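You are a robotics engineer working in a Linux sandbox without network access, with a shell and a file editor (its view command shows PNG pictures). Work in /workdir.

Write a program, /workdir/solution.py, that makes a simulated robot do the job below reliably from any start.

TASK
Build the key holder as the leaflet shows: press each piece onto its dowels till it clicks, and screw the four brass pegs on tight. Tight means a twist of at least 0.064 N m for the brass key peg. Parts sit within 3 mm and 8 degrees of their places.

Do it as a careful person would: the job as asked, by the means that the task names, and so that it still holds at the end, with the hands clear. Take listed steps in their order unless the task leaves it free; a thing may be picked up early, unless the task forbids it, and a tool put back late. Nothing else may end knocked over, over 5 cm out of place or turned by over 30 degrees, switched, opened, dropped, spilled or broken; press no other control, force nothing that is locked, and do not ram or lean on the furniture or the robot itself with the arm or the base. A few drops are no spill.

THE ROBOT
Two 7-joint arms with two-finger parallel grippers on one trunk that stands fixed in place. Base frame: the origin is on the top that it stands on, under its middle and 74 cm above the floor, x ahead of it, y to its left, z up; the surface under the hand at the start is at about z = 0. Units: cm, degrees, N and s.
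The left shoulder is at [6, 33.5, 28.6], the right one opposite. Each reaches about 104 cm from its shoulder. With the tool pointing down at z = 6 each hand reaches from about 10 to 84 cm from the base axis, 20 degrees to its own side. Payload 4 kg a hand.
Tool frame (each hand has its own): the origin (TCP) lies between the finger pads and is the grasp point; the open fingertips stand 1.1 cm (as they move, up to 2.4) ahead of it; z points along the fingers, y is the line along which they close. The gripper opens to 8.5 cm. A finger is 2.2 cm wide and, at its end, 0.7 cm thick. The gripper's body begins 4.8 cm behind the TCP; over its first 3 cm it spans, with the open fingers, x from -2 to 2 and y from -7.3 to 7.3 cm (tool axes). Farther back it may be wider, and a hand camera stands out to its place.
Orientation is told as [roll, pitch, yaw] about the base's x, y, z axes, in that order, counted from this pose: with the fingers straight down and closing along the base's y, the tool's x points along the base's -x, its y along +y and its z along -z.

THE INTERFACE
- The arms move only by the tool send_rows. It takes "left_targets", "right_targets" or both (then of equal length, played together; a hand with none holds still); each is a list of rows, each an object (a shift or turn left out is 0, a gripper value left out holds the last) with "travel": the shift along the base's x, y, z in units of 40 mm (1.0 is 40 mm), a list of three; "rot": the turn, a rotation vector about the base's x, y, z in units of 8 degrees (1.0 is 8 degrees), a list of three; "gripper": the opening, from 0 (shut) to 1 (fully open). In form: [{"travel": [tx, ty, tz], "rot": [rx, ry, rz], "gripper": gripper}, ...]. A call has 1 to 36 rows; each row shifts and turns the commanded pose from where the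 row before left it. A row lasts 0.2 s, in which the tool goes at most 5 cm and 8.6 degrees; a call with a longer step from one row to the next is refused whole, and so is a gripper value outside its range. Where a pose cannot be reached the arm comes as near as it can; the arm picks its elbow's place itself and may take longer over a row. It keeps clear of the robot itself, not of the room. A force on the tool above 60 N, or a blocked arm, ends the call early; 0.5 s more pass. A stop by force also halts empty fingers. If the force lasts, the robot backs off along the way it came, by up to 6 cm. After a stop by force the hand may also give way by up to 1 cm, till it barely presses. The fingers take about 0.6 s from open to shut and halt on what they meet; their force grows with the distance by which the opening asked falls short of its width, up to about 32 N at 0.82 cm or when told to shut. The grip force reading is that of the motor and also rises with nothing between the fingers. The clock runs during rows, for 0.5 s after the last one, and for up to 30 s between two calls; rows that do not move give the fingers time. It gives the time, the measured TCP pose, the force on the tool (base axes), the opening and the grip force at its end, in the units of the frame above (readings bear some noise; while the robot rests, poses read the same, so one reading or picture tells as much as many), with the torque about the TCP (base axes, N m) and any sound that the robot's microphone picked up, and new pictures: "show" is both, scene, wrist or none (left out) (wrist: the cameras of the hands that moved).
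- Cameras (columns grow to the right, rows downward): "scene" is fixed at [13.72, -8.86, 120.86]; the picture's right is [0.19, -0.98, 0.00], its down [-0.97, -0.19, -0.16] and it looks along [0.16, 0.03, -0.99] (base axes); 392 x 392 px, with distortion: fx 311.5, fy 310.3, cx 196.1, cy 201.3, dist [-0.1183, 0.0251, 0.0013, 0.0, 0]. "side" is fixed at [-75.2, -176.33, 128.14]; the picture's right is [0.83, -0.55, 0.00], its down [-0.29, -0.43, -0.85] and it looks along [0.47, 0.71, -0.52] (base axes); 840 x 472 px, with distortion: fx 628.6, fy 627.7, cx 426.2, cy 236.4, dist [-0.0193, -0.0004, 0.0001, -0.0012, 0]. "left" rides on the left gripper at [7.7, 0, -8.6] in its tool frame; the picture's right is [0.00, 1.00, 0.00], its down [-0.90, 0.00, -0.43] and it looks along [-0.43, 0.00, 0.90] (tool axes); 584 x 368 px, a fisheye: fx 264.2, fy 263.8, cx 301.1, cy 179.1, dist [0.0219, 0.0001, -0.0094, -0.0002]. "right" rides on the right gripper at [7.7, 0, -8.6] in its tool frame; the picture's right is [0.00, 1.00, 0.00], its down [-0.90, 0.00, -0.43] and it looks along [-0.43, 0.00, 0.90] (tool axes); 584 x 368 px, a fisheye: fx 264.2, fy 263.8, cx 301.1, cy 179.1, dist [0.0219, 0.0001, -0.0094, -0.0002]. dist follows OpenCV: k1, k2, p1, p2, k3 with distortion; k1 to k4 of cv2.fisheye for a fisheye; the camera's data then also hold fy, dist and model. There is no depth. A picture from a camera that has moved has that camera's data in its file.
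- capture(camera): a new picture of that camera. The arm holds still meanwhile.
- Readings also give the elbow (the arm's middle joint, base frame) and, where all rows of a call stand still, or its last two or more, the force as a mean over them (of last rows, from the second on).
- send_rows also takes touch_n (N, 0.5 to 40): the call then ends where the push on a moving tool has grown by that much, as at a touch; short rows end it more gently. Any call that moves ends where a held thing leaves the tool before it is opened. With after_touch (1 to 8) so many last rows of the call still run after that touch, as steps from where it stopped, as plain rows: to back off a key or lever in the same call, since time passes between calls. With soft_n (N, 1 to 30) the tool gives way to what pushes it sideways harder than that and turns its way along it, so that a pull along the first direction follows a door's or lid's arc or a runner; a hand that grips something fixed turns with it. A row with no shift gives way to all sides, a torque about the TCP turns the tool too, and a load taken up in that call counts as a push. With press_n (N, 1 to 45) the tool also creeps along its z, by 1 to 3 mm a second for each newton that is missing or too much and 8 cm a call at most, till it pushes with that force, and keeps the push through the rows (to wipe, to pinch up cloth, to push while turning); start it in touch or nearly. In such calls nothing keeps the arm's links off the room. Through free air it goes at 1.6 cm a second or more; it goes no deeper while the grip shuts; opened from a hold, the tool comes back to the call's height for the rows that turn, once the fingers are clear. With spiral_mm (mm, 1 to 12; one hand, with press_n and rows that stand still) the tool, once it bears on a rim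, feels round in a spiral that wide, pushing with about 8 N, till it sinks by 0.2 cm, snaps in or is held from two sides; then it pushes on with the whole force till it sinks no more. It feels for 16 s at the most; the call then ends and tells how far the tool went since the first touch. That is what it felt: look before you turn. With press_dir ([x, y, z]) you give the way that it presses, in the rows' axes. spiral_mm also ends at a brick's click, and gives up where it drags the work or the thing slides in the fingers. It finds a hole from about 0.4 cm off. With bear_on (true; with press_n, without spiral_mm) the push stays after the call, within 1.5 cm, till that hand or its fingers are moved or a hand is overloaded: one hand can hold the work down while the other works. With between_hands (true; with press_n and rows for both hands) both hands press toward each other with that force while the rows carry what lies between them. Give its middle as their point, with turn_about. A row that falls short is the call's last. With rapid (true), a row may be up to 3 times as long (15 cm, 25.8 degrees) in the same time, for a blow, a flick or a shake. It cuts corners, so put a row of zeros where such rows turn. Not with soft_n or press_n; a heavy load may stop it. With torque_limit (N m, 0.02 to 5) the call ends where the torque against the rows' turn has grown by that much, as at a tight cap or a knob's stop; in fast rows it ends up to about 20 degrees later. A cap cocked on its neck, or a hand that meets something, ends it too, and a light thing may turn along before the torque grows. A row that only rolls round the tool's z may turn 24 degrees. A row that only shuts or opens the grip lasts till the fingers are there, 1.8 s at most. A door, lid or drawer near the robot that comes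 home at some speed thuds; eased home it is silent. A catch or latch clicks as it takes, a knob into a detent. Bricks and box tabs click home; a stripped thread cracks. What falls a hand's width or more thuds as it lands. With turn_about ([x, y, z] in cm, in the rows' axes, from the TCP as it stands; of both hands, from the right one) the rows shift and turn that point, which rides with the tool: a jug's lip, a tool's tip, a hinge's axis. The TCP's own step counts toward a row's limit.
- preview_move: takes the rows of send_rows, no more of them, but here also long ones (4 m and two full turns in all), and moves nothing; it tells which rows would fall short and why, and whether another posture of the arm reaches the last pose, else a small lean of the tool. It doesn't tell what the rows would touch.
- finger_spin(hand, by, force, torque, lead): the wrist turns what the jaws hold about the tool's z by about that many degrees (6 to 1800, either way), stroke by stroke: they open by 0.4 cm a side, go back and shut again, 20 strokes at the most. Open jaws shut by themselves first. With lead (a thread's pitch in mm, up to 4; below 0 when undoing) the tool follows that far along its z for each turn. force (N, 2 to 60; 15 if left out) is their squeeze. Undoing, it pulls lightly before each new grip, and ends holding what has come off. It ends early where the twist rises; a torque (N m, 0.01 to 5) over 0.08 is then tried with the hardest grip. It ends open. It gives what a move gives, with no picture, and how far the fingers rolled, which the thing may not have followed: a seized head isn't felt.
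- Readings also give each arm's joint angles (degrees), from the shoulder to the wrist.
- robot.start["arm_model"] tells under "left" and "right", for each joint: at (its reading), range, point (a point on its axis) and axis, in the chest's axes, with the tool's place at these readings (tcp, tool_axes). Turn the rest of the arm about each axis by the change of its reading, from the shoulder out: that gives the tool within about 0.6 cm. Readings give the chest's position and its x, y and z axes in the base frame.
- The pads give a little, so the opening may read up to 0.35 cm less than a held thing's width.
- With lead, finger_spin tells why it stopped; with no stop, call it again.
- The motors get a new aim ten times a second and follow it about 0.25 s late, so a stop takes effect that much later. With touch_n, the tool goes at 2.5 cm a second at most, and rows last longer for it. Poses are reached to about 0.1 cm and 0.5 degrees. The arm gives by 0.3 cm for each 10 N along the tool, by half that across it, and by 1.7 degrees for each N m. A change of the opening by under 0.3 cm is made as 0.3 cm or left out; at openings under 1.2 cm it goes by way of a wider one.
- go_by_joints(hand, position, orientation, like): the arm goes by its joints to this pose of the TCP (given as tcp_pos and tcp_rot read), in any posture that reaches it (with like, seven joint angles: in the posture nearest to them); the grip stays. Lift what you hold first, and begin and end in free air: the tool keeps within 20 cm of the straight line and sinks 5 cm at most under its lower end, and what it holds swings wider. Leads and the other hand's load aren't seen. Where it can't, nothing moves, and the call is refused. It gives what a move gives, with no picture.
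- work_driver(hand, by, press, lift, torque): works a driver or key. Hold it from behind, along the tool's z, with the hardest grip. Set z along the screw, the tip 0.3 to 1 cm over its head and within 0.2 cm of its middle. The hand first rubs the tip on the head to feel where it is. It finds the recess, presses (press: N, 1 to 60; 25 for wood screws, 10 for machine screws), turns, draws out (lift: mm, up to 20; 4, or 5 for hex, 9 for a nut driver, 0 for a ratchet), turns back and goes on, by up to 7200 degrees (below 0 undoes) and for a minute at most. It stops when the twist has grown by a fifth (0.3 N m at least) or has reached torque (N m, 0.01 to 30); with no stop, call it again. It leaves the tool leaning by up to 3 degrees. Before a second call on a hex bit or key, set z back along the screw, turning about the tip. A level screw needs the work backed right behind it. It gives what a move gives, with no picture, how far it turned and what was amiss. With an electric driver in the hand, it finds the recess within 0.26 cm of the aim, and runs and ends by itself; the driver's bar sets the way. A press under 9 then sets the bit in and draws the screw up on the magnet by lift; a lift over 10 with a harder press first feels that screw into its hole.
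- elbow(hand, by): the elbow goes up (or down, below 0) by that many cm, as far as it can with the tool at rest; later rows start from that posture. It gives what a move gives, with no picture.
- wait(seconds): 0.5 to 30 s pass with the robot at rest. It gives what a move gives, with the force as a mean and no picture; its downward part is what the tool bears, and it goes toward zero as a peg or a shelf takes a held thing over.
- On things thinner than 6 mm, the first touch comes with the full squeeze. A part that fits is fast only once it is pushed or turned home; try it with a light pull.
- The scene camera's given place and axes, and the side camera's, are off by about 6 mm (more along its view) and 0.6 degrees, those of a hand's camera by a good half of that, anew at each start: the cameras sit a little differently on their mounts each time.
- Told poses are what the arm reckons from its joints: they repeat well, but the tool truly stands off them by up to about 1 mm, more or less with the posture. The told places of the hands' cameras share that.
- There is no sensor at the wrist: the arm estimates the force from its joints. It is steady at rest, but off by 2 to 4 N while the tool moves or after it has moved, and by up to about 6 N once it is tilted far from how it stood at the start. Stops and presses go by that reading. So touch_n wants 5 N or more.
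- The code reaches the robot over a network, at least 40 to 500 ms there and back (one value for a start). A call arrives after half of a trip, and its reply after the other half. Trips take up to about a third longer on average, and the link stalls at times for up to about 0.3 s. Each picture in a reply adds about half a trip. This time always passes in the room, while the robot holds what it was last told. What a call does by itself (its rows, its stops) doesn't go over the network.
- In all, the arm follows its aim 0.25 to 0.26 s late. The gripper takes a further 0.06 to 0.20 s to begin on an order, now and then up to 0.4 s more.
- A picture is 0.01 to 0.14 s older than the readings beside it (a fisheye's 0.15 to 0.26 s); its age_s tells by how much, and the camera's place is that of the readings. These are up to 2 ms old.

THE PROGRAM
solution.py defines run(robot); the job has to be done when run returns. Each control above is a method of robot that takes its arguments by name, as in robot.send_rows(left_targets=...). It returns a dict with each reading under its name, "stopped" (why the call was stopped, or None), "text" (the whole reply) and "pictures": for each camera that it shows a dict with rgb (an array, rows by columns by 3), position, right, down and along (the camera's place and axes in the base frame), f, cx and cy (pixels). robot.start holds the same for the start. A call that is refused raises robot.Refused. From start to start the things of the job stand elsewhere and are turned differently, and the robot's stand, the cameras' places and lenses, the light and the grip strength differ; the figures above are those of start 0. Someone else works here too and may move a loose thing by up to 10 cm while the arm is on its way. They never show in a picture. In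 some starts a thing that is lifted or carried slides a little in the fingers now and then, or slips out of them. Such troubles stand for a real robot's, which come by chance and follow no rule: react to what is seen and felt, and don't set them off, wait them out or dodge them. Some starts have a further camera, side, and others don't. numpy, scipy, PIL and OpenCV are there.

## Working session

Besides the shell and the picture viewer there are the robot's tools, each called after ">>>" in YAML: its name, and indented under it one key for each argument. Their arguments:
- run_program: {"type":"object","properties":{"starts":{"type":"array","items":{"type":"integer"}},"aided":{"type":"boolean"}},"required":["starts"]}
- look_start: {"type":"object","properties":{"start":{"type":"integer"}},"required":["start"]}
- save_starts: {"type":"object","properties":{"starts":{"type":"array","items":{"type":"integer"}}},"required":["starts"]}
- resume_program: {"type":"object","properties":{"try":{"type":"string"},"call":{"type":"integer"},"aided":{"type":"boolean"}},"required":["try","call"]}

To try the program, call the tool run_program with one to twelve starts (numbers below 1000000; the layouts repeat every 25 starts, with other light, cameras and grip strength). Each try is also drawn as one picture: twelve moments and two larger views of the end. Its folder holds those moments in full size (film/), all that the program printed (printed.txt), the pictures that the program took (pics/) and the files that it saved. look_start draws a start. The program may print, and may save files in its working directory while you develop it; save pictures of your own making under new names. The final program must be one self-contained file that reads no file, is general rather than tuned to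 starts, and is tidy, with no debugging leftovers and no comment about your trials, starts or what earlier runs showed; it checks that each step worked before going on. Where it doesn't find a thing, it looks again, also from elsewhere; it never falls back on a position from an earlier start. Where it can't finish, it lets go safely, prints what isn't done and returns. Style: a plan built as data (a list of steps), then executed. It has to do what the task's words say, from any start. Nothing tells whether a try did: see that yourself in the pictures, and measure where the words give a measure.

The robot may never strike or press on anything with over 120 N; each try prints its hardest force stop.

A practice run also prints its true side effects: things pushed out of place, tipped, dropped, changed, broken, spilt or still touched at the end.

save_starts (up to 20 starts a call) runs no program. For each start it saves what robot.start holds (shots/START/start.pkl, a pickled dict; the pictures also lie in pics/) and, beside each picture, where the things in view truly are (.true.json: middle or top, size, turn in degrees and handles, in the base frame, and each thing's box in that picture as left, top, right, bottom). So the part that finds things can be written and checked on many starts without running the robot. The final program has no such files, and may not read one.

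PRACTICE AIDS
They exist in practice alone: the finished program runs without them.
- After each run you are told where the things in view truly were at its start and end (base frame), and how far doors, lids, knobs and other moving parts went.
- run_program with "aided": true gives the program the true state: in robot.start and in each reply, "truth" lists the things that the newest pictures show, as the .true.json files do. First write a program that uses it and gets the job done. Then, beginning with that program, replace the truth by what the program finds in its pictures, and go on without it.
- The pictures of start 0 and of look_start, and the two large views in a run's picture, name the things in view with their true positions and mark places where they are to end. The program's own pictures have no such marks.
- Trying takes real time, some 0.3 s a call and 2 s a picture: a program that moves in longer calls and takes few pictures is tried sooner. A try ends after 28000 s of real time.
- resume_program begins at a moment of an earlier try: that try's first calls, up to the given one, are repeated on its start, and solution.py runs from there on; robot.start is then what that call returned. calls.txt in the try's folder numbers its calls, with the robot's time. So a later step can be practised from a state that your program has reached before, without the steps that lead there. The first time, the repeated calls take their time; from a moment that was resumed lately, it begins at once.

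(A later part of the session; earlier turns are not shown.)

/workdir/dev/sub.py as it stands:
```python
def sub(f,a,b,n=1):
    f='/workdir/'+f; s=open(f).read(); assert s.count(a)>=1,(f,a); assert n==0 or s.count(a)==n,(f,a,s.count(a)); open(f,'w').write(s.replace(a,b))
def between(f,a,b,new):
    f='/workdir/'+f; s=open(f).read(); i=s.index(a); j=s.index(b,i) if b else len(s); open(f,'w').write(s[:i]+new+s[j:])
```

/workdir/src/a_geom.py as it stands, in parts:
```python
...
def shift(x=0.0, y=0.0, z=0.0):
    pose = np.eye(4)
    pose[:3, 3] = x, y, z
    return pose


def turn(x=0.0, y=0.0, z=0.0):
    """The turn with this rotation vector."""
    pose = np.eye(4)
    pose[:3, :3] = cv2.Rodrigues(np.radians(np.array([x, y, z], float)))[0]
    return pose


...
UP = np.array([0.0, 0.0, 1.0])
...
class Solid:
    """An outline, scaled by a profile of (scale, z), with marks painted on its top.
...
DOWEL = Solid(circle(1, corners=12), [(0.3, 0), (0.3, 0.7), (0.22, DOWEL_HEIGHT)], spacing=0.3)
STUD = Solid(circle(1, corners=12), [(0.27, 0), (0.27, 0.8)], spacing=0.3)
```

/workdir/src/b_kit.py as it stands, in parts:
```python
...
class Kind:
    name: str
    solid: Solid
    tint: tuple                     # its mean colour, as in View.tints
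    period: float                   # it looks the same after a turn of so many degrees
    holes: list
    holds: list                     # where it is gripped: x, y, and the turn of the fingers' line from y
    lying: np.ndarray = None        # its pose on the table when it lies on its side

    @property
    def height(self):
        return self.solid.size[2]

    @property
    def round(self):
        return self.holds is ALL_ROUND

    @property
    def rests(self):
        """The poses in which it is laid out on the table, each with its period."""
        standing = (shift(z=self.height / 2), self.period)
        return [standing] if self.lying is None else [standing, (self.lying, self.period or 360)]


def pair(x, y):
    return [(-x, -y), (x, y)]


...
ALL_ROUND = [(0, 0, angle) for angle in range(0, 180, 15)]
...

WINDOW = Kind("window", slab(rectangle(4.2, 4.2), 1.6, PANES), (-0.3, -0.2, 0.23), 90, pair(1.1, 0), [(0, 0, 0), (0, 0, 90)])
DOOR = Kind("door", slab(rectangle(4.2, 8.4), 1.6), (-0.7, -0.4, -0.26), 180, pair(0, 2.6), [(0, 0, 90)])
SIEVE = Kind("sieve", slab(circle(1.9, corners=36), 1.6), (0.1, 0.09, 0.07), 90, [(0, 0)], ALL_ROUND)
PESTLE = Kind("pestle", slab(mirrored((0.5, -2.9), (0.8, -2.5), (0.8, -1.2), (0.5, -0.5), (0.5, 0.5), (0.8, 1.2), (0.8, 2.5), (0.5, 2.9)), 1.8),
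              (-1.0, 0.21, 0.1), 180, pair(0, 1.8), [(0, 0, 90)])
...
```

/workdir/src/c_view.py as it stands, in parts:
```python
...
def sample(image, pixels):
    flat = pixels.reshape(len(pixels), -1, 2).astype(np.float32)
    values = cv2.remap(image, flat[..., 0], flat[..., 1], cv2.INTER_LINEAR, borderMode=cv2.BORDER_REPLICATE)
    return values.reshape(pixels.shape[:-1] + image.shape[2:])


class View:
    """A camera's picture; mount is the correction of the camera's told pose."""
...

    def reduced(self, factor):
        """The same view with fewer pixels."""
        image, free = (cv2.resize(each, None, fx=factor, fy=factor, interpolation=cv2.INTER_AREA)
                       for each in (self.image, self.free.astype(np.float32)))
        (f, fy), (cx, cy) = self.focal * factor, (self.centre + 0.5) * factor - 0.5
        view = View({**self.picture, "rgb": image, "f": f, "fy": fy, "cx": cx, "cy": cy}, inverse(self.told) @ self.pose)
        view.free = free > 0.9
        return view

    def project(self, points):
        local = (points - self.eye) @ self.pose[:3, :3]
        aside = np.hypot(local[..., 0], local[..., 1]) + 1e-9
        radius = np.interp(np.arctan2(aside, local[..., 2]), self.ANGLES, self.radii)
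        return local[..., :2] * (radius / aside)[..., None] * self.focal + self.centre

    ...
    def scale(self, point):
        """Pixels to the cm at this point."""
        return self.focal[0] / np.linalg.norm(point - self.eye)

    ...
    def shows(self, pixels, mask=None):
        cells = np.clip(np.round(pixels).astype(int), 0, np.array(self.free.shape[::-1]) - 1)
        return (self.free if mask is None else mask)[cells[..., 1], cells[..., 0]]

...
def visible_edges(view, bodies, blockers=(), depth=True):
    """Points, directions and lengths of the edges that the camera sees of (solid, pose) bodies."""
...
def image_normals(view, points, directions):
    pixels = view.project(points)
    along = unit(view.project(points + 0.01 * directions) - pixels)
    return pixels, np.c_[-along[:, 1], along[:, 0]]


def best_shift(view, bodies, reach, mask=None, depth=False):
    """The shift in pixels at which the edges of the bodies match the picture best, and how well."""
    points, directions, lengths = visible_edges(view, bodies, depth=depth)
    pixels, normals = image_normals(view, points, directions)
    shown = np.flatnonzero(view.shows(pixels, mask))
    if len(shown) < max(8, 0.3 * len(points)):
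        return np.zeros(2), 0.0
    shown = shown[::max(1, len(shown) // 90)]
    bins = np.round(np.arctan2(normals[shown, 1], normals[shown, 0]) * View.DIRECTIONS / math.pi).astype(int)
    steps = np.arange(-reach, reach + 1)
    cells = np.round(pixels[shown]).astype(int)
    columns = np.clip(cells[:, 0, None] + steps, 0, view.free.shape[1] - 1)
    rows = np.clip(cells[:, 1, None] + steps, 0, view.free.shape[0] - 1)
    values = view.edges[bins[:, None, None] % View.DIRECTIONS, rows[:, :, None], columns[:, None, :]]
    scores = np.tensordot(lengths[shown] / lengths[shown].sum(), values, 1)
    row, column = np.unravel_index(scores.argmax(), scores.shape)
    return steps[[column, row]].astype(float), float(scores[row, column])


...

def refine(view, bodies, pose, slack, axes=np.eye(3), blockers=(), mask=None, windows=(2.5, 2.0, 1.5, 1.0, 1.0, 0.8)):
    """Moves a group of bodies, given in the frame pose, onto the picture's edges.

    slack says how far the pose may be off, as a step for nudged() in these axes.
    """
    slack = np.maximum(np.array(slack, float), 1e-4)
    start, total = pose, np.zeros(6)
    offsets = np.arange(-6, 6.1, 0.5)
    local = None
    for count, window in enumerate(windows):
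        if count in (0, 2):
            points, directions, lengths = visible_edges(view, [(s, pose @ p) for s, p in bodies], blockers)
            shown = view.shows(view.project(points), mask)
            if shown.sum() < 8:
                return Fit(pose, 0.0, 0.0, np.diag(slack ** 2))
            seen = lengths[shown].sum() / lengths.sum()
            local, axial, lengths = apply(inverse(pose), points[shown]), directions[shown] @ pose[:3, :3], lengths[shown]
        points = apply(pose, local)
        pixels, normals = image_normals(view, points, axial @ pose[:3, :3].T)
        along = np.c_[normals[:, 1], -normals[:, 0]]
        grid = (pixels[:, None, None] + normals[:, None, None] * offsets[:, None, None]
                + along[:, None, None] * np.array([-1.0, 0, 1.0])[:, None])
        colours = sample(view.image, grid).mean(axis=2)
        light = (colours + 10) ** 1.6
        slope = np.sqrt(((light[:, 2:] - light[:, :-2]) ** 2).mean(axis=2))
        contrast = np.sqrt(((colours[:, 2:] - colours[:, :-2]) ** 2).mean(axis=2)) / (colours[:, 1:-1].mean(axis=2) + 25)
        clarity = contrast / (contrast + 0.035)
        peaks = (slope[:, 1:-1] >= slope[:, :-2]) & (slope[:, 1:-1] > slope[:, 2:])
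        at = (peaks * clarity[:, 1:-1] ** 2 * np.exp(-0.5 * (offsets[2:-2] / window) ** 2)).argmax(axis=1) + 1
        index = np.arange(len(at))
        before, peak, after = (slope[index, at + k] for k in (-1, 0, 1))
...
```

```bash
cd /workdir; cat src/i_fit.py src/j_run.py dev/x_log.py dev/runlib.py
```

```text
# ---------------------------------------------------------------------------------------------
# Fitting a part
# ---------------------------------------------------------------------------------------------

def find_seat(bench, hand, view, seat):
    """Where the picture shows a seat, going by the board, its pins and the fitted parts."""
    bodies = [(solid, inverse(seat) @ bench.board @ pose) for solid, pose in bench.landmarks()]
    blockers = [(part.kind.solid, part.pose) for part in bench.parts if part.pose[2, 3] > BOARD_TOP + 0.5]
    fit = refine(view, bodies, hand.board @ inverse(bench.board) @ seat, (0.15, 0.15, 0.04, 0.3, 0.3, 0.4),
                 blockers=blockers, windows=(4, 3, 2, 1.5, 1, 0.8))
    if fit.support < 0.35:
        raise Setback("the board is not to be made out")
    return fit.pose


def line_up(bench, hand, seat):
    """The tool's pose that puts the held part on its seat, from a picture of both."""
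    view, part, axes = bench.look(hand), hand.holding, hand.pose[:3, :3]
    steady = refine(view, [(part.kind.solid, np.eye(4))], part.pose, (0.2, 0.12, 0, 0, 0, 1), axes, windows=(4, 3, 2.5, 2, 1.5, 1, 0.8))
    free = refit(view, part, axes)
    slid = free.support > steady.support + 0.15
    part.pose = free.pose if slid else steady.pose
    hand.held = inverse(hand.pose) @ part.pose
    if slid or steady.support < 0.3:
        raise Setback(f"the {part.kind.name} does not sit in the fingers as it was taken")
    return find_seat(bench, hand, view, seat) @ inverse(hand.held)


def lower(bench, hand, seat):
    """Lines the held part up and lowers it till it bears; gives the tool's height at the seat."""
    solid = hand.holding.kind.solid
    beside = [part.corners[:, 2].max() for part in bench.parts
              if part.step and clearance(apply(seat, solid.edges[:, :3]), [Hull(part.corners)]) < 0.5]
    above = shift(z=max([BOARD_TOP + DOWEL_HEIGHT, *beside]) - BOARD_TOP + 0.4)
    pose = above @ hand.board @ inverse(bench.board) @ seat @ inverse(hand.held)
    if not alike(hand.pose, pose):
        bench.go(hand, hand.over(pose))
    if hand.move(shift(z=0.6) @ pose, 1.0, touch_n=8)["stopped"]:
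        raise Setback("the way down to the board is not free")
    hand.move(pose, 0.5, touch_n=8, rest=2)
    for _ in range(3):
        goal = line_up(bench, hand, seat)
        miss = difference(above @ goal, hand.pose)
        hand.settle(above @ goal)
        if np.linalg.norm(miss[:3]) < 0.4 and np.linalg.norm(miss[3:]) < 2:
            break
    close = shift(z=DOWEL_HEIGHT + 0.2) @ goal
    if not hand.move(close, 0.4, touch_n=6)["stopped"]:
        hand.settle(close)
        hand.move(shift(z=-0.2) @ goal, 0.1, touch_n=6)
    return goal[2, 3]


def engage(bench, hand, seat, force):
    """Feels for the pins with the held part; says whether it has gone onto them."""
    level, clicks = lower(bench, hand, seat), bench.link.clicks
    for _ in range(3):
        outcome = hand.play([{}] * 4, press_n=force, spiral_mm=2.5)["stopped"] or ""
        found = "sank" in outcome
        if bench.link.clicks > clicks or found and hand.pose[2, 3] < level + DOWEL_HEIGHT - 0.1:
            return True
        if not found:
            break
    hand.rise()
    return False


def push_home(bench, hand, step):
    """Presses on the part's top with the shut fingers, till it clicks."""
    clicks = bench.link.clicks
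    hand.grip(0)
    for x, y in dict.fromkeys([(0, 0), *step.kind.holes]):
        pose = hand.pose
        pose[:3, 3] = apply(hand.board @ step.seat, (x, y, step.kind.height / 2 + fingertip(0)))
        hand.move(hand.over(pose))
        hand.move(shift(z=1.4) @ pose, 1.0, touch_n=8)
        hand.move(shift(z=-0.3) @ pose, 0.2, touch_n=6)
        hand.play([{}] * 8, press_n=32)
        hand.rise()
        if bench.link.clicks > clicks:
            return


def resists_pull(move, part):
    """Grips the part again and pulls lightly. If it comes away, the hand keeps it."""
    take(part, replace(move, opening=move.width + SLACK))
    if not move.hand.move(shift(z=1.5) @ move.hand.pose, 0.2, touch_n=8)["stopped"]:
        return False
    move.hand.release(SLACK)
    move.hand.rise()
    return True


def press_on(bench, move, step):
    """Presses the held piece onto its dowels till it clicks."""
    hand, part, clicks = move.hand, move.hand.holding, bench.link.clicks
    if not any(engage(bench, hand, seat, 14) for seat in (move.target, spun(move.target, -move.swing))):
        raise Setback(f"the {step.kind.name} does not find its dowels")
    if bench.link.clicks == clicks:
        hand.play([{}] * 6, press_n=20)
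    part.pose[2, 3] = move.target[2, 3]
    hand.release(SLACK)
    hand.rise()
    if bench.link.clicks == clicks:
        push_home(bench, hand, step)
    if bench.link.clicks == clicks and not resists_pull(move, part):
        raise Setback(f"the {step.kind.name} does not click home")


def screw_on(bench, move, step):
    """Screws the held peg onto its stud till it is tight."""
    hand, part = move.hand, move.hand.holding
    if not any(engage(bench, hand, move.target, 8) for _ in range(2)):
        raise Setback("the peg does not find its stud")
    start, rolled = hand.pose, 0
    start[:2, 3] = part.pose[:2, 3]
    hand.holding = None
    while rolled < 1800:
        reply = bench.link.call("finger_spin", hand=hand.name, by=move.swing, force=20, torque=0.12, lead=1.0)
        rolled += reply["fingers rolled"]
        if reply["stopped"]:
            break
        hand.move(shift(z=-min(rolled, 1080) / 3600) @ start, swing=8.5)
    hand.rise()
    if "twist" not in (reply["stopped"] or ""):
        part.fallen = True
        raise Setback("the peg does not come tight")


def shows_seated(bench, hand, view, step):
    """Whether the picture shows the step's part on its seat."""
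    seat = find_seat(bench, hand, view, bench.board @ step.seat)
    blockers = [(part.kind.solid, part.pose) for part in bench.parts if part.step and part.step is not step]
    fit = refine(view, [(step.kind.solid, np.eye(4))], seat, (0.2, 0.2, 0, 0, 0, 3), blockers=blockers)
    return fit.support > 0.4 and np.abs(difference(fit.pose, seat) / (0.3, 0.3, 0.3, 8, 8, 8)).max() < 1


# ---------------------------------------------------------------------------------------------
# Carrying out the plan
# ---------------------------------------------------------------------------------------------

ATTEMPTS = 14


def advance(bench, step):
    """Makes one move with a part for this step; says whether the part is now fitted."""
    part, move = approach(bench, step)
    poses = [pose @ move.grip for pose in (part.pose, move.target) if pose is not None]
    try:
        take(part, move)
        if move.aim == "hand over":
            hand_over(bench, part, step, move.hand)
        elif move.aim == "set down":
            set_down(bench, move.hand, move.target)
        else:
            (screw_on if step.kind is PEG else press_on)(bench, move, step)
            part.pose, part.step = bench.board @ step.seat, step
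            if not shows_seated(bench, move.hand, bench.look(move.hand), step):
                print(f"The {step.kind.name} may not be home.")
    except Setback:
        bench.shunned += [(move.hand, pose) for pose in poses]
        raise
    return part.step is not None


def recover(bench, step):
    """Leaves both hands empty and clear of the work."""
    for hand in bench.hands:
        if hand.holding and hand.width < 0.5:
            bench.parts.remove(hand.holding)
            bench.doubted.append(hand.holding)
            hand.release(3)
        hand.rise()
        if hand.holding:
            put_away(bench, hand, step)


def carry_out(bench, step):
    bench.shunned.clear()
    for _ in range(ATTEMPTS):
        try:
            recover(bench, step)
            if advance(bench, step):
                return
        except Setback as setback:
            print(f"Trying again, as {setback}.")
    raise Impasse(f"the {step.kind.name} could not be fitted")


def run(robot):
    bench = Bench(robot)
    try:
        get_bearings(bench)
        survey(bench)
        for step in PLAN:
            carry_out(bench, step)
    except Impasse as impasse:
        print(f"Stopping, as {impasse}.")
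    for hand in bench.hands:
        bench.make_way(hand, apply(bench.board, raised(BOARD.outline)))


import pickle, time, os
np.set_printoptions(precision=2, suppress=True, linewidth=170)
LOG = []; CALLS = []; TAG = ['']; NOTES = []; STATE = {}
_call = Link.call
def _snap():
    b = STATE.get('bench')
    if b is None or b.board is None: return None
    return dict(board=b.board.copy(), parts=[(p.kind.name, p.pose.copy(), PLAN.index(p.step) if p.step else None) for p in b.parts],
                hands=[(h.mount, b.parts.index(h.holding) if h.holding in b.parts else None, h.held) for h in b.hands])
def _logged(self, control, **a):
    r = _call(self, control, **a)
    CALLS.append((TAG[0], control, a, {k: v for k, v in r.items() if k not in ('pictures', 'truth')}))
    if control == 'capture':
        LOG.append((TAG[0], r['pictures'][a['camera']], {**{k: v for k, v in self.reading.items() if k != 'pictures'}, 'truth': r.get('truth'), 'camera': a['camera'], 'state': _snap(), 'call': len(CALLS)}))
    if control == 'preview_move' and 'every row is in reach' not in r['text']: note('PREVIEW', r['text'][:200].replace('\n', ' '))
    for n in ('left', 'right'):
        q = r.get(n + '_joint angles')
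        if q and (q[5] < 0 or q[1] < 3 or abs(q[4]) > 125 or abs(q[2]) > 125) and STATE.get('flip' + n, -99) < len(CALLS) - 40: STATE['flip' + n] = len(CALLS); note('FLIP', n, np.round(q))
    if r.get('heard'): note('HEARD', r['heard'])
    return r
Link.call = _logged
def note(*a):
    b = STATE.get('bench')
    NOTES.append('%4.0f c%d p%d ' % (b.link.reading['time'] if b else 0, len(CALLS), len(LOG)) + ' '.join(str(x) for x in a))
_print = print
def print(*a):
    note('PRINT', *a); _print('t%.0f' % STATE['bench'].link.reading['time'], *[str(x)[:110] for x in a])
def save():
    pickle.dump(LOG, open('log.pkl', 'wb')); pickle.dump(CALLS, open('calls.pkl', 'wb')); open('notes.txt', 'w').write('\n'.join(NOTES) + '\n')
    b = STATE['bench']
    if b.table is not None: pickle.dump(dict(board=b.board, table=b.table, walls=[w.corners for w in b.walls], boards=[h.board for h in b.hands], mounts=[h.mount for h in b.hands], furniture={k: h.corners for k, h in b.furniture.items()}), open('bench.pkl', 'wb'))
_init = Bench.__init__
def _binit(self, robot):
    _init(self, robot); STATE['bench'] = self
Bench.__init__ = _binit
def hook(name, before=None, after=None):
    f = globals()[name]
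    def g(*a, **k):
        old = TAG[0]; TAG[0] = name
        pre = before(*a, **k) if before else None
        try: r = f(*a, **k)
        finally: TAG[0] = old
        if after: after(r, pre, *a, **k)
        return r
    globals()[name] = g
def _desc(part, m):
    a = m.hand.polar(part.pose @ m.grip); s = '%s %s %s at %s r%.0f t%.0f l%.0f w%.2f' % (part.kind.name, m.aim, m.hand.name, part.pose[:3, 3], a[1], a[3], np.linalg.norm(a[4:]), m.width)
    if m.target is not None: s += ' -> %s t%.0f' % (m.target[:3, 3], m.hand.polar(m.target @ m.grip)[3])
    return s + ' c%.1f' % m.cost
hook('get_bearings', after=lambda r, p, b: note('board', b.board[:2, 3], heading(b.board[:3, 0]), b.table, [difference(h.mount, np.eye(4)) for h in b.hands]))
hook('survey', after=lambda r, p, b: note('survey', len(b.parts), [k for k in b.furniture], ['%s %.2f' % (x.kind.name[:4], x.score) for x in b.parts if x.score < 0.6]))
hook('search', before=lambda b, k: note('search', k.name))
hook('sight', before=lambda b, h, p: p.pose, after=lambda r, p0, b, h, p: note('  sight', p.kind.name, r, (p.pose - p0)[:3, 3]))
hook('take', before=lambda p, m: note('take', _desc(p, m)), after=lambda r, p0, p, m: note('  grip w%.2f F%.0f' % (m.hand.width, m.hand.read('gripper_force'))))
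hook('set_down', after=lambda r, p0, b, h, t: note('  set down'))
hook('hand_over')
hook('upside_down', after=lambda r, p0, v, p: note('  holes', r))
hook('line_up', before=lambda b, h, s: (h.held, h.pose), after=lambda r, p0, b, h, s: note('  line_up held', difference(h.held, p0[0]), 'miss', np.r_[p0[1][:3, :3].T @ difference(r, p0[1])[:3], p0[1][:3, :3].T @ difference(r, p0[1])[3:]]))
hook('lower', after=lambda r, p0, b, h, s: note('  lower h%.2f' % (h.pose[2, 3] - r), 'F', h.read('force')))
hook('engage', after=lambda r, p0, b, h, s, f: note('  engage', r))
hook('push_home', before=lambda *a: note('  push_home'))
hook('screw_on', before=lambda *a: len(CALLS), after=lambda r, p0, b, m, s: note('  screwed', r, sum(c[3].get('fingers rolled', 0) for c in CALLS[p0:]), [c[3]['stopped'][:30] for c in CALLS[p0:] if c[1] == 'finger_spin' and c[3]['stopped']]))
hook('shows_seated', after=lambda r, p0, b, h, v, s: note('  seated', r, FITS[-1]))
FITS = []
_refine = refine
def refine(view, bodies, pose, *a, **k):
    f = _refine(view, bodies, pose, *a, **k)
    if TAG[0] in ('line_up', 'shows_seated', 'hand_over'): FITS.append('%.2f/%.2f %s' % (f.support, f.seen, difference(f.pose, pose)))
    return f
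_line_up = line_up
def line_up(b, h, s):
    n = len(FITS)
    try: return _line_up(b, h, s)
    finally: note('    fits', [x[:9] for x in FITS[n:]])
_play = Hand.play
def _lplay(self, rows, **o):
    p0 = self.pose; r = _play(self, rows, **o)
    if 'press_n' in o: note('  press', o, 'went', p0[:3, :3].T @ difference(self.pose, p0)[:3], '%.2f' % difference(self.pose, p0)[5], 'F', self.read('force'), (r['stopped'] or '')[28:130].split('; the comm')[0].replace('it sank and bears again, or is held from two sides', 'SANK'))
    return r
Hand.play = _lplay
_run = run
def run(robot):
    try: _run(robot)
    finally: save()
from lib import *
KINDS=list({s.kind.name:s.kind for s in PLAN}.values())
def kind_of(t):
    n=t['name']
    return [k for k in KINDS if k.name.split()[-1]==n.split()[-1]][0]
def true_pose(t):
    k=kind_of(t); x,y,z=t['centre']; P=shift(x,y,0)@turn(z=t['yaw'])
    if k is PEG and z<1.3: return P@shift(z=0.95)@turn(y=-88)
    if k in (LEDGE,SHELF,ROOF) and z<0.9: return P@shift(z=0.7)@turn(x=90)
    return P@shift(z=k.height/2+(1.2 if z>k.height/2+0.6 else 0))@turn(z=13.5 if k is ROOF else 0)
class Replay:
    class Refused(Exception): pass
    def __init__(s,n): s.start=pickle.load(open(f'../shots/{n%25}/start.pkl','rb'))
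    def capture(s,camera): return {'pictures':{camera:s.pic}}
def load(run):
    L=pickle.load(open(f'../runs/{run}/log.pkl','rb')); r=Replay(int(run.split('start')[1])); b=Bench(r)
    if os.path.exists(f'../runs/{run}/bench.pkl'):
        d=pickle.load(open(f'../runs/{run}/bench.pkl','rb')); b.board=d['board']; b.table=d['table']; b.furniture={k:Hull(c) for k,c in d['furniture'].items()}
        for h,m in zip(b.hands,d['mounts']): h.mount=m; h.board=b.board
        b.walls=[Hull(c) for c in d.get('walls',[])]
    def view(i):
        l=L[i]; r.pic=l[1]; b.link.reading=l[2]; h={x.name:x for x in b.hands}.get(l[2]['camera']); v=b.look(h); v.hand=h; v.tag=l[0]; v.truth=l[2].get('truth'); return v
    return b,L,view
def all_truth(L,sel=None):
    th={}
    for l in L:
        for t in l[2].get('truth') or []: th[(t['name'],tuple(t['centre']))]=t
    return list(th.values())
def table_mask(b,v):
    for n,h in b.furniture.items(): 
        if n!='board': v.cover(h.corners)
    xy=apply(inverse(b.board),v.on_level(v.pixels,0))[...,:2]
    m=(v.free>0)&((xy>b.table[0]+1)&(xy<b.table[1]-1)).all(axis=2)&(np.linalg.norm(v.on_level(v.pixels,0)-v.eye,axis=2)<52)
    m=m.astype(np.uint8); v.cover(b.furniture['board'].corners,0,m); return m
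KIND={k.name:k for k in KINDS}
def load2(run):
    b,L,view0=load(run)
    def view(i):
        st=L[i][2]['state']
        if st:
            b.parts=[Part(KIND[n],P,1.0,PLAN[k] if k is not None else None) for n,P,k in st['parts']]
            for h,(m,hi,held) in zip(b.hands,st['hands']): h.holding=b.parts[hi] if hi is not None else None; h.held=held
        return view0(i)
    return b,L,view
```

```bash
cd /workdir; cat dev/t54.py dev/t55.py dev/e_drop.py dev/dry.py dev/lib.py dev/show.py; ls runs; ls dev
```

```text
from runlib import *
def samples():
    out=[]
    for run in sys.argv[1].split(','):
        b,L,view=load2(run)
        for i,l in enumerate(L):
            if l[0].split(' ')[0] in ('far','near'):
                k=KIND[l[0].split(' ',1)[1]]; t=[t for t in l[2].get('truth') or [] if kind_of(t) is k]
                if t: out.append((run,b,view,i,k,t[0],l[0].split()[0]))
    return out
if __name__=='__main__':
    ims=[];lab=[]
    for run,b,view,i,k,t,tag in samples():
        v=view(i); P=np.array(t['centre']); r=v.scale(P)*4.2
        if v.shows(v.project(P)[None])[0]: ims.append(overlay(v,[],sc=90/r,crop=(P,r))); lab.append('%s:%d %s'%(run[-1],i,t.get('tilt')))
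    mont(ims,9,labels=lab)
from t54 import *
import lib
S=samples()
for run,i,P in (('013_start2',21,(37.6,-7.2,2.5,15)),('012_start0',21,(43.6,-41,2.1,90)),('012_start0',22,(43.6,-41,2.1,90))):
    b,L,view=load2(run); S.append((run,b,view,i,WINDOW,dict(centre=P[:3],tilt=P[3]),'far'))
TI=[]
def rate2(view,kind,fit,mask):
    inside=view.silhouette(kind.solid,fit.pose); margin = math.ceil(0.4 * view.scale(fit.pose[:3, 3]))
    around = view.tints[grown(inside, 2 * margin + 1) & ~grown(inside, margin + 1) & mask]
    return fit.support*min(1,fit.seen/.8)
if os.environ.get('EDGE'): lib.__dict__['rate']=rate2
ims=[];lab=[]; rng=np.random.default_rng(0)
for run,b,view,i,k,t,tag in S:
    v=view(i); P=np.array(t['centre']); r=v.scale(P)*4.6
    if not v.shows(v.project(P)[None])[0]: continue
    onb=clearance(np.array([[*P[:2],.5]]),[b.furniture['board']])<0
    t0=time.time(); p=fit_fallen(v,k,shift(*(P[:2]+rng.uniform(-.7,.7,2)),1.2*onb),2,v.free)
    print(run[-1],i,k.name[:6],'%.1fs'%(time.time()-t0),'s%.2f'%p.score,(p.pose[:3,3]-P).round(1),round(angle_between(p.pose[:3,2],UP)),t.get('tilt'),v.tints[v.silhouette(k.solid,p.pose)].mean(axis=0).round(2))
    ims.append(overlay(v,[(k.solid,p.pose)],sc=90/r,crop=(P,r))); lab.append('%s:%d %.2f'%(run[-1],i,p.score))
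mont(ims,10,labels=lab)


def _truth_of(reply, kind, near):
    c = [t for t in reply.get('truth') or [] if t['name'].split()[-1] == kind.name.split()[-1]]
    return min(c, key=lambda t: math.dist(t['centre'][:2], near[:2])) if c else None
def run(robot):
    bench = Bench(robot)
    try:
        get_bearings(bench); survey(bench)
        rng = np.random.default_rng(int(abs(robot.start['left_tcp_pos'][0]) * 100))
        steps = [s for s in PLAN if s.kind not in (PEG, ROOF, LEDGE)]
        for n, step in enumerate(steps):
            try:
                bench.shunned.clear()
                part, move = approach(bench, step); take(part, move); hand = move.hand; hand.rise()
                pl = Planner(bench, part, step)
                onboard = rng.random() < 0.35
                spots = [apply(bench.board, (rng.uniform(-10, 10), rng.uniform(-3, 14), 0))[:2] for _ in range(6)] if onboard else [s for _, s in pl.spots[:10]]
                lean = rng.choice([0, 40, 62]) if onboard else rng.choice([62, 62, 75])
                poses = [hand.over(shift(*s, 0) @ turn(z=yaw) @ DOWN @ turn(y=lean), 4.5 if onboard else 3.0) for s in spots for yaw in range(0, 360, 30)]
                for pose in islice(bench.easiest(hand, poses, 1.0), 5):
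                    with suppress(NoWay):
                        bench.go(hand, pose); break
                else: note('no way'); put_away(bench, hand, step); continue
                at = part.pose[:3, 3].copy(); hand.holding = None
                d = pose[:3, 2] * (1, 1, 0) * 0.5
                hand.play([{'gripper': 1.0, 'travel': (d * 0.3).tolist(), 'rot': (pose[:3, 1] * 0.5).tolist()}, {'travel': [0, 0, 0.1]}, {}, {}])
                hand.move(shift(z=6) @ hand.pose)
                bench.parts.remove(part)
                TAG[0] = 'far ' + step.kind.name
                v = bench.look_from(hand, bench.above(hand, at + (*rng.uniform(-6, 6, 2), 0), 22, (90, 180, 270)))
                t = _truth_of(LOG[-1][2], step.kind, at); note('dropped', step.kind.name, 'board' if onboard else '', lean, t and (t['centre'], t.get('tilt')), 'from', at)
                if t:
                    TAG[0] = 'near ' + step.kind.name
                    bench.look_from(hand, bench.above(hand, np.array(t['centre']), 9, (rng.uniform(80, 160), rng.uniform(200, 280))))
                    bench.look_from(hand, [shift(*t['centre'][:2], 9) @ turn(z=yaw) @ DOWN @ turn(y=-22) for yaw in range(0, 360, 45)])
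                    bench.furniture['f%d' % n] = Hull(drum(step.kind.solid.size.max() / 2, 0, 3, *t['centre'][:2]))
                TAG[0] = ''
            except Setback as e:
                print(e); recover(bench, step)
    finally:
        for k in [k for k in bench.furniture if str(k).startswith('f')]: del bench.furniture[k]
        save()
from t32 import *
import t32, runlib, lib
G=lib.__dict__
class Sim:
    def __init__(s,b):
        s.b=b; s.t=0; s.bad=0; b.link.reading=dict(b.link.reading); b.link.call=s.call; s.tw={}
    def put(s,h,P):
        r=s.b.link.reading; r[h.name+'_tcp_pos']=P[:3,3].tolist(); r[h.name+'_tcp_rot']=Rotation.from_matrix((P@inverse(DOWN))[:3,:3]).as_euler('xyz',degrees=True).tolist()
        q=list(r[h.name+'_joint angles']); tw=h.polar(P)[3]; q[6]=q[6]+wrap(180-tw-q[6]); r[h.name+'_joint angles']=q
        po=h.posture(P,10)
        if po is None: s.bad+=1
        else: r[h.name+'_elbow']=po[0].tolist()
    def call(s,c,**a):
        if c=='preview_move': return {'text':'every row is in reach'}
        if c=='finger_spin': return {'fingers rolled':1080,'stopped':'twist'}
        h=[h for h in s.b.hands if h.name+'_targets' in a][0]; st=None
        for row in a[h.name+'_targets']:
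            s.t+=0.2
            if 'travel' in row: s.put(h,nudged(h.pose,np.r_[np.array(row['travel'])*4,np.array(row['rot'])*8]))
            if 'gripper' in row: s.b.link.reading[h.name+'_width']=row['gripper']*8.5
        if a.get('touch_n')==5: st='touch'
        if 'press_n' in a: s.b.link.clicks+=1
        return {'stopped':st}
def close_on(hand,part,grip,width):
    hand.link.reading[hand.name+'_width']=width; hand.holding=part; hand.held=inverse(grip)
OUT=[]
_take=G['take']
def take(part,move): OUT.append(desc(move,part)); _take(part,move)
G.update(ATTEMPTS=5,close_on=close_on,take=take,sight=lambda *a:True,line_up=lambda b,h,seat:seat@inverse(h.held),shows_seated=lambda *a:True,refit=lambda v,p,a:Fit(p.pose,1,1,None),upside_down=lambda *a:False,
         print=lambda *a:OUT.append('\n     !!'+' '.join(a)))

def prepare(s):
    b=bench_of(s); b.look=lambda h=None:None; sim=Sim(b); middle=apply(b.board,(0,6,0))
    for hand in b.hands:
        hand.board=b.board; q=list(hand.read('joint angles')); q[6]=0; b.link.reading[hand.name+'_joint angles']=q; sim.put(hand,hand.from_polar(0,35,19,180))
    return b,sim
if __name__=='__main__':
  for s in map(int,sys.argv[1:]):
    b,sim=prepare(s); t0=time.time(); n=0
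    for step in PLAN:
        OUT.clear(); sim.bad=0
        try: carry_out(b,step)
        except Impasse as e: OUT.append('IMPASSE'); p=b.loose(step.kind)[0]; p.pose=b.board@step.seat; p.step=step
        n+=len(OUT)
        if any('!!' in o for o in OUT) or len(OUT)>3 or sim.bad>2: print('  ',s,step.kind.name,'bad',sim.bad,' '.join(OUT)[:420],flush=True)
    print('layout',s,'moves',n,'rows time %.0f'%sim.t,'cpu %.0f'%(time.time()-t0),flush=True)
import glob,pickle,json,time,sys,os
for _f in sorted(glob.glob('/workdir/src/[a-y]*.py')):
    exec(compile(open(_f).read(),_f,'exec'))
from mont import mont
np.set_printoptions(precision=3,suppress=True,linewidth=170)
def toolpose(r,h):
    T=np.eye(4); T[:3,:3]=Rotation.from_euler('xyz',r[h+'_tcp_rot'],degrees=True).as_matrix(); T=T@DOWN; T[:3,3]=r[h+'_tcp_pos']; return T
def oldview(l,mount=np.eye(4)):
    d,r=l[1],l[2]
    h=min(('left','right'),key=lambda h:np.linalg.norm(np.array(r[h+'_tcp_pos'])-d['position']))
    v=View(d,mount); v.hand=h; v.rgb=d['rgb']; v.tool=toolpose(r,h); v.width=r[h+'_width']
    for c in gripper_pieces(v.width): v.cover(apply(v.tool,c),2)
    return v
def overlay(v,bodies,sc=3,crop=None,blockers=(),col=(0,255,0),im=None,showmask=False):
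    base=np.clip(v.image,0,255).astype(np.uint8) if im is None else None
    if im is None:
        if showmask:
            base=base.copy(); e=cv2.morphologyEx(v.free,cv2.MORPH_GRADIENT,np.ones((2,2)))>0; base[e]=(255,0,255)
        im=cv2.resize(base,None,fx=sc,fy=sc,interpolation=cv2.INTER_CUBIC)
    if bodies:
        P=visible_edges(v,bodies,blockers)[0]; uv=v.project(P)
        for (x,y),ok in zip(uv,v.shows(uv)):
            cv2.circle(im,(int(((x+.5)*sc-.5)*16),int(((y+.5)*sc-.5)*16)),14,col if ok else (255,0,0),-1,cv2.LINE_AA,4)
    if crop is not None:
        c=v.project(np.array(crop[0],float)); r=crop[1]
        im=cv2.getRectSubPix(im,(int(2*r*sc),int(2*r*sc)),(float(c[0]*sc),float(c[1]*sc)))
    return im
from runlib import *
run=sys.argv[1]; b,L,view=load2(run); ims=[]; idx=[int(x) for x in sys.argv[3:]]; mode=sys.argv[2]
for i in idx:
    v=view(i); h=v.hand
    if mode=='raw': ims.append(overlay(v,[],sc=1 if len(idx)>4 else 1.4)); continue
    if mode=='all': ims.append(overlay(v,[(p.kind.solid,p.pose) for p in b.parts if np.linalg.norm(p.pose[:3,3]-v.eye)<45],sc=1 if len(idx)>4 else 1.4)); continue
    if h.holding: P=h.pose@h.held; k=h.holding.kind
    else:
        p=min(b.parts,key=lambda p:distance(p.pose,h.pose)); P=p.pose; k=p.kind
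    r=int(v.scale(P[:3,3])*(min(k.solid.size.max(),8)*0.5+1.2)); sc=200/r
    if mode=='fit':
        f=refine(v,[(k.solid,np.eye(4))],P,(.15,.15,.01,.1,.1,1),h.pose[:3,:3],windows=(4,3,2,1.5,1,.8)); P=f.pose; print(i,k.name,f.support)
    ims.append(overlay(v,[] if mode=='crop' else [(k.solid,P)],sc=sc,crop=(P[:3,3],r)))
mont(ims,{'raw':2 if len(idx)<5 else 3,'all':2 if len(idx)<5 else 3}.get(mode,4),1.0,labels=idx)
003_start0
004_start0
005_start0
006_start2
006_start4
007_start0
008_start0
009_start0
010_start0
011_start10
011_start16
011_start22
011_start8
012_start0
012_start1
013_start1
013_start2
013_start3
013_start4
014_start3
014_start6
base.py
build.sh
calls.py
dbg.py
dry.py
e1.py
e2.py
e3.py
e4.py
e5.py
e6.py
e7.py
e8.py
e_drop.py
lib.py
mont.py
pegs.pkl
runlib.py
show.py
sub.py
t1.py
t10.py
t11.py
t12.py
t13.py
t14.py
t15.py
t16.py
t17.py
t18.py
t19.py
t2.py
t20.py
t21.py
t22.py
t23.py
t24.py
t25.py
t26.py
t27.py
t28.py
t29.py
t3.py
t30.py
t31.py
t32.py
t33.py
t34.py
t35.py
t36.py
t37.py
t38.py
t39.py
t4.py
t40.py
t41.py
t42.py
t43.py
t44.py
t45.py
t46.py
t47.py
t5.py
t50.py
t51.py
t52.py
t53.py
t54.py
t55.py
t56.py
t6.py
t7.py
t8.py
t9.py
x_log.py
```

```bash
cd /workdir/dev; sed -i 's/^for run,i,P in/for run,i,P in/' t55.py; EDGE=1 timeout 500 python t55.py 014_start3,014_start6 2>&1 | tail -32
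```

```text
3 50 door 1.0s s0.90 [-0.1  0.1 -0.1] 168 167 [-0.74 -0.4  -0.22]
3 51 door 1.0s s0.88 [-0.1 -0.1 -0.3] 167 167 [-0.66 -0.38 -0.22]
3 52 door 1.0s s0.82 [-0.2 -0.2 -0.2] 168 167 [-0.71 -0.33 -0.2 ]
3 54 sieve 0.4s s0.98 [-0.1  0.1 -0.3] 4 0 [0.21 0.08 0.09]
3 55 sieve 0.4s s0.85 [-0.1  0.1 -0.1] 1 0 [0.2 0.1 0.1]
3 56 sieve 0.5s s0.86 [-0.2  0.2 -0.1] 179 0 [0.13 0.12 0.11]
6 20 window 0.7s s0.95 [ 0.1 -0.1 -0.1] 15 13 [ 0.   -0.15  0.25]
6 21 window 0.7s s0.87 [ 0.  -0.2 -0.1] 11 13 [-0.19 -0.17  0.25]
6 22 window 0.8s s0.84 [-0.1 -0.  -0.1] 11 13 [-0.23 -0.2   0.29]
6 24 door 1.0s s0.92 [-0.3 -0.1  0.3] 175 0 [-0.62 -0.35 -0.23]
6 25 door 1.0s s0.86 [ 0.  -0.1  0. ] 178 0 [-0.68 -0.33 -0.23]
6 26 door 1.0s s0.83 [-0.  -0.2 -0. ] 178 0 [-0.7  -0.29 -0.21]
6 28 sieve 0.4s s1.00 [-0.   0.   0.2] 172 0 [0.14 0.06 0.04]
6 29 sieve 0.4s s0.80 [-0.   0.   0.1] 1 0 [0.03 0.07 0.04]
6 30 sieve 0.4s s0.76 [0.1 0.1 0.1] 180 0 [-0.05  0.08  0.06]
6 32 pestle 0.9s s0.85 [-0.4 -0.1 -0.9] 89 90 [-1.02  0.18  0.08]
6 33 pestle 1.0s s0.84 [-0.3  0.1 -0.5] 89 90 [-1.1   0.22  0.12]
6 34 pestle 1.1s s0.81 [-0.3 -0.4 -0.3] 88 90 [-1.33  0.21  0.11]
6 37 pot 1.4s s0.96 [ 1.2 -0.7  0.3] 98 90 [-1.08  0.05  0.04]
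6 41 mortar 1.6s s0.76 [ 0.   0.  -0.4] 92 90 [-0.49  0.04  0.01]
6 42 mortar 1.8s s0.77 [-0.1 -0.   0. ] 90 90 [-0.84  0.05  0.04]
6 44 stove 1.7s s0.93 [-0.2  0.2 -1.1] 178 180 [-0.42  0.92  0.13]
6 45 stove 1.6s s0.90 [-0.1 -0.2 -0.1] 178 180 [-0.51  0.87  0.13]
6 46 stove 1.6s s0.91 [-0.2 -0.  -0.1] 179 180 [-0.57  0.91  0.14]
6 48 shelf 1.0s s0.89 [-0.1 -0.1 -0.4] 94 90 [-0.62  0.35  0.22]
6 49 shelf 1.0s s0.85 [-0.1 -0.  -0. ] 91 90 [-0.95  0.4   0.31]
2 21 window 0.8s s0.96 [ 0.   0.1 -0.2] 164 15 [-0.31 -0.11  0.3 ]
0 21 window 0.7s s0.89 [ 0.1 -0.1 -0.4] 89 90 [-0.45 -0.42  0.38]
0 22 window 0.8s s0.90 [ 0.1  0.2 -0.4] 92 90 [-0.56 -0.25  0.27]
```

View /workdir/pics/m.png

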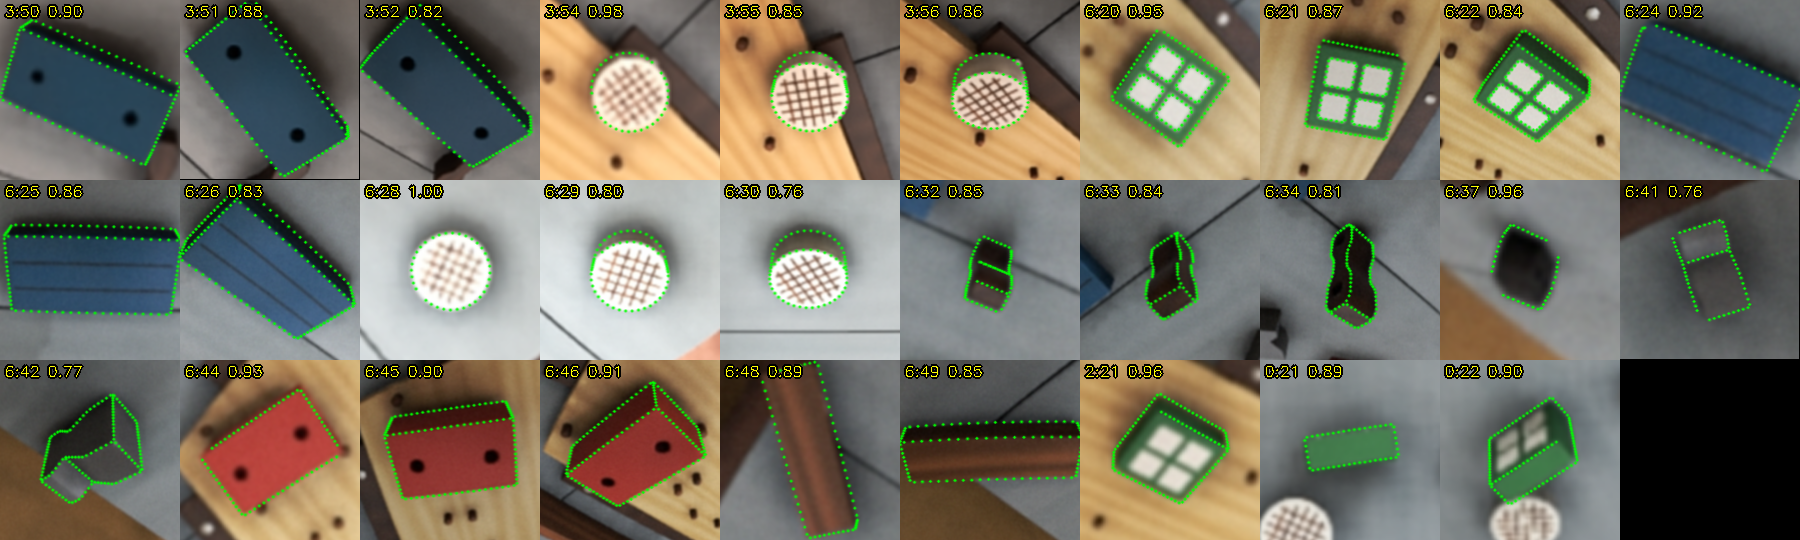

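```bash
cd /workdir; cp -r src src_v14; cat > /tmp/ed1.py <<'EOF'
import sys; sys.path.insert(0,'/workdir/dev')
from sub import *
# --- kit
sub('src/a_geom.py','''STUD = Solid(''','''BATTENS = [shift(x, y, 0.5) @ turn(z=angle) @ np.diag([length, 1.6, 1.0, 1.0])
           for x, y, angle, length in ((-13.3, 3.6, 90, 16.8), (13.3, 3.6, 90, 16.8), (0, -7.2, 0, 19.8), (-0.3, 18.4, 13.5, 15.8))]
STUD = Solid(''') if 0 else None
sub('src/b_kit.py','''    lying: np.ndarray = None        # its pose on the table when it lies on its side
''','''    lying: np.ndarray = None        # its pose on the table when it lies on its side
    bare: tuple = None              # the colour of its sides and underside, where that differs
''')
sub('src/b_kit.py','''90, pair(1.1, 0), [(0, 0, 0), (0, 0, 90)])''','''90, pair(1.1, 0), [(0, 0, 0), (0, 0, 90)],
              bare=(-0.5, -0.5, 0.4))''')
sub('src/b_kit.py','''90, [(0, 0)], ALL_ROUND)
PESTLE''','''90, [(0, 0)], ALL_ROUND, bare=(-0.1, 0.18, 0.22))
PESTLE''')
# --- view
between('src/c_view.py','    def reduced(self, factor):','    def project(','''    def from_above(self, point, scale, reach):
        """What a camera in this place would show round a point if it looked straight down, at this scale."""
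        half = math.ceil(reach * scale)
        rows, columns = (np.indices((2 * half + 1,) * 2) - half) / scale
        pixels = self.project(point + np.dstack([columns, -rows, 0 * rows]))
        x, y, z = (self.eye - point) * scale
        image = sample(cv2.GaussianBlur(self.image, (0, 0), 0.2 * self.scale(point) / scale), pixels)
        view = View({"rgb": image, "position": self.eye, "right": (1, 0, 0), "down": (0, -1, 0), "along": -UP,
                     "f": z, "fy": z, "cx": half + x, "cy": half - y, "model": "pinhole", "dist": np.zeros(5)})
        view.free, view.source = self.shows(pixels), pixels
        return view

''')
sub('src/c_view.py','''def best_shift(view, bodies, reach, mask=None, depth=False):
    """The shift in pixels at which the edges of the bodies match the picture best, and how well."""
    points, directions, lengths = visible_edges(view, bodies, depth=depth)
    pixels, normals = image_normals(view, points, directions)
    shown = np.flatnonzero(view.shows(pixels, mask))
''','''def best_shift(view, bodies, reach, weights=1.0):
    """The shift in pixels at which the edges of the bodies match the picture best, and how well."""
    points, directions, lengths = visible_edges(view, bodies, depth=False)
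    pixels, normals = image_normals(view, points, directions)
    shown = np.flatnonzero(view.shows(pixels))
''')
sub('src/c_view.py','scores = np.tensordot(lengths[shown] / lengths[shown].sum(), values, 1)','scores = weights * np.tensordot(lengths[shown] / lengths[shown].sum(), values, 1)')
sub('src/c_view.py','blockers=(), mask=None, windows','blockers=(), windows')
sub('src/c_view.py','shown = view.shows(view.project(points), mask)','shown = view.shows(view.project(points))')
sub('src/c_view.py','''        grid = (pixels[:, None, None] + normals[:, None, None] * offsets[:, None, None]
                + along[:, None, None] * np.array([-1.0, 0, 1.0])[:, None])
        colours = sample(view.image, grid).mean(axis=2)''','''        probes = (pixels[:, None, None] + normals[:, None, None] * offsets[:, None, None]
                  + along[:, None, None] * np.array([-1.0, 0, 1.0])[:, None])
        colours = sample(view.image, probes).mean(axis=2)''')
EOF
python /tmp/ed1.py; grep -n "best_shift\|mask=" src/*.py
```

```text
src/c_view.py:95:    def shows(self, pixels, mask=None):
src/c_view.py:157:def best_shift(view, bodies, reach, weights=1.0):
src/ee_parts.py:81:            pixels, score = best_shift(view, [(kind.solid, pose)], math.ceil(reach * scale))
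src/ee_parts.py:111:        pixels, score = best_shift(small, [(kind.solid, pose)], math.ceil(reach * small.scale(place[:3, 3])))
src/ee_parts.py:171:        pixels, _ = best_shift(view, [(part.kind.solid, pose)], math.ceil(view.scale(pose[:3, 3])))
```

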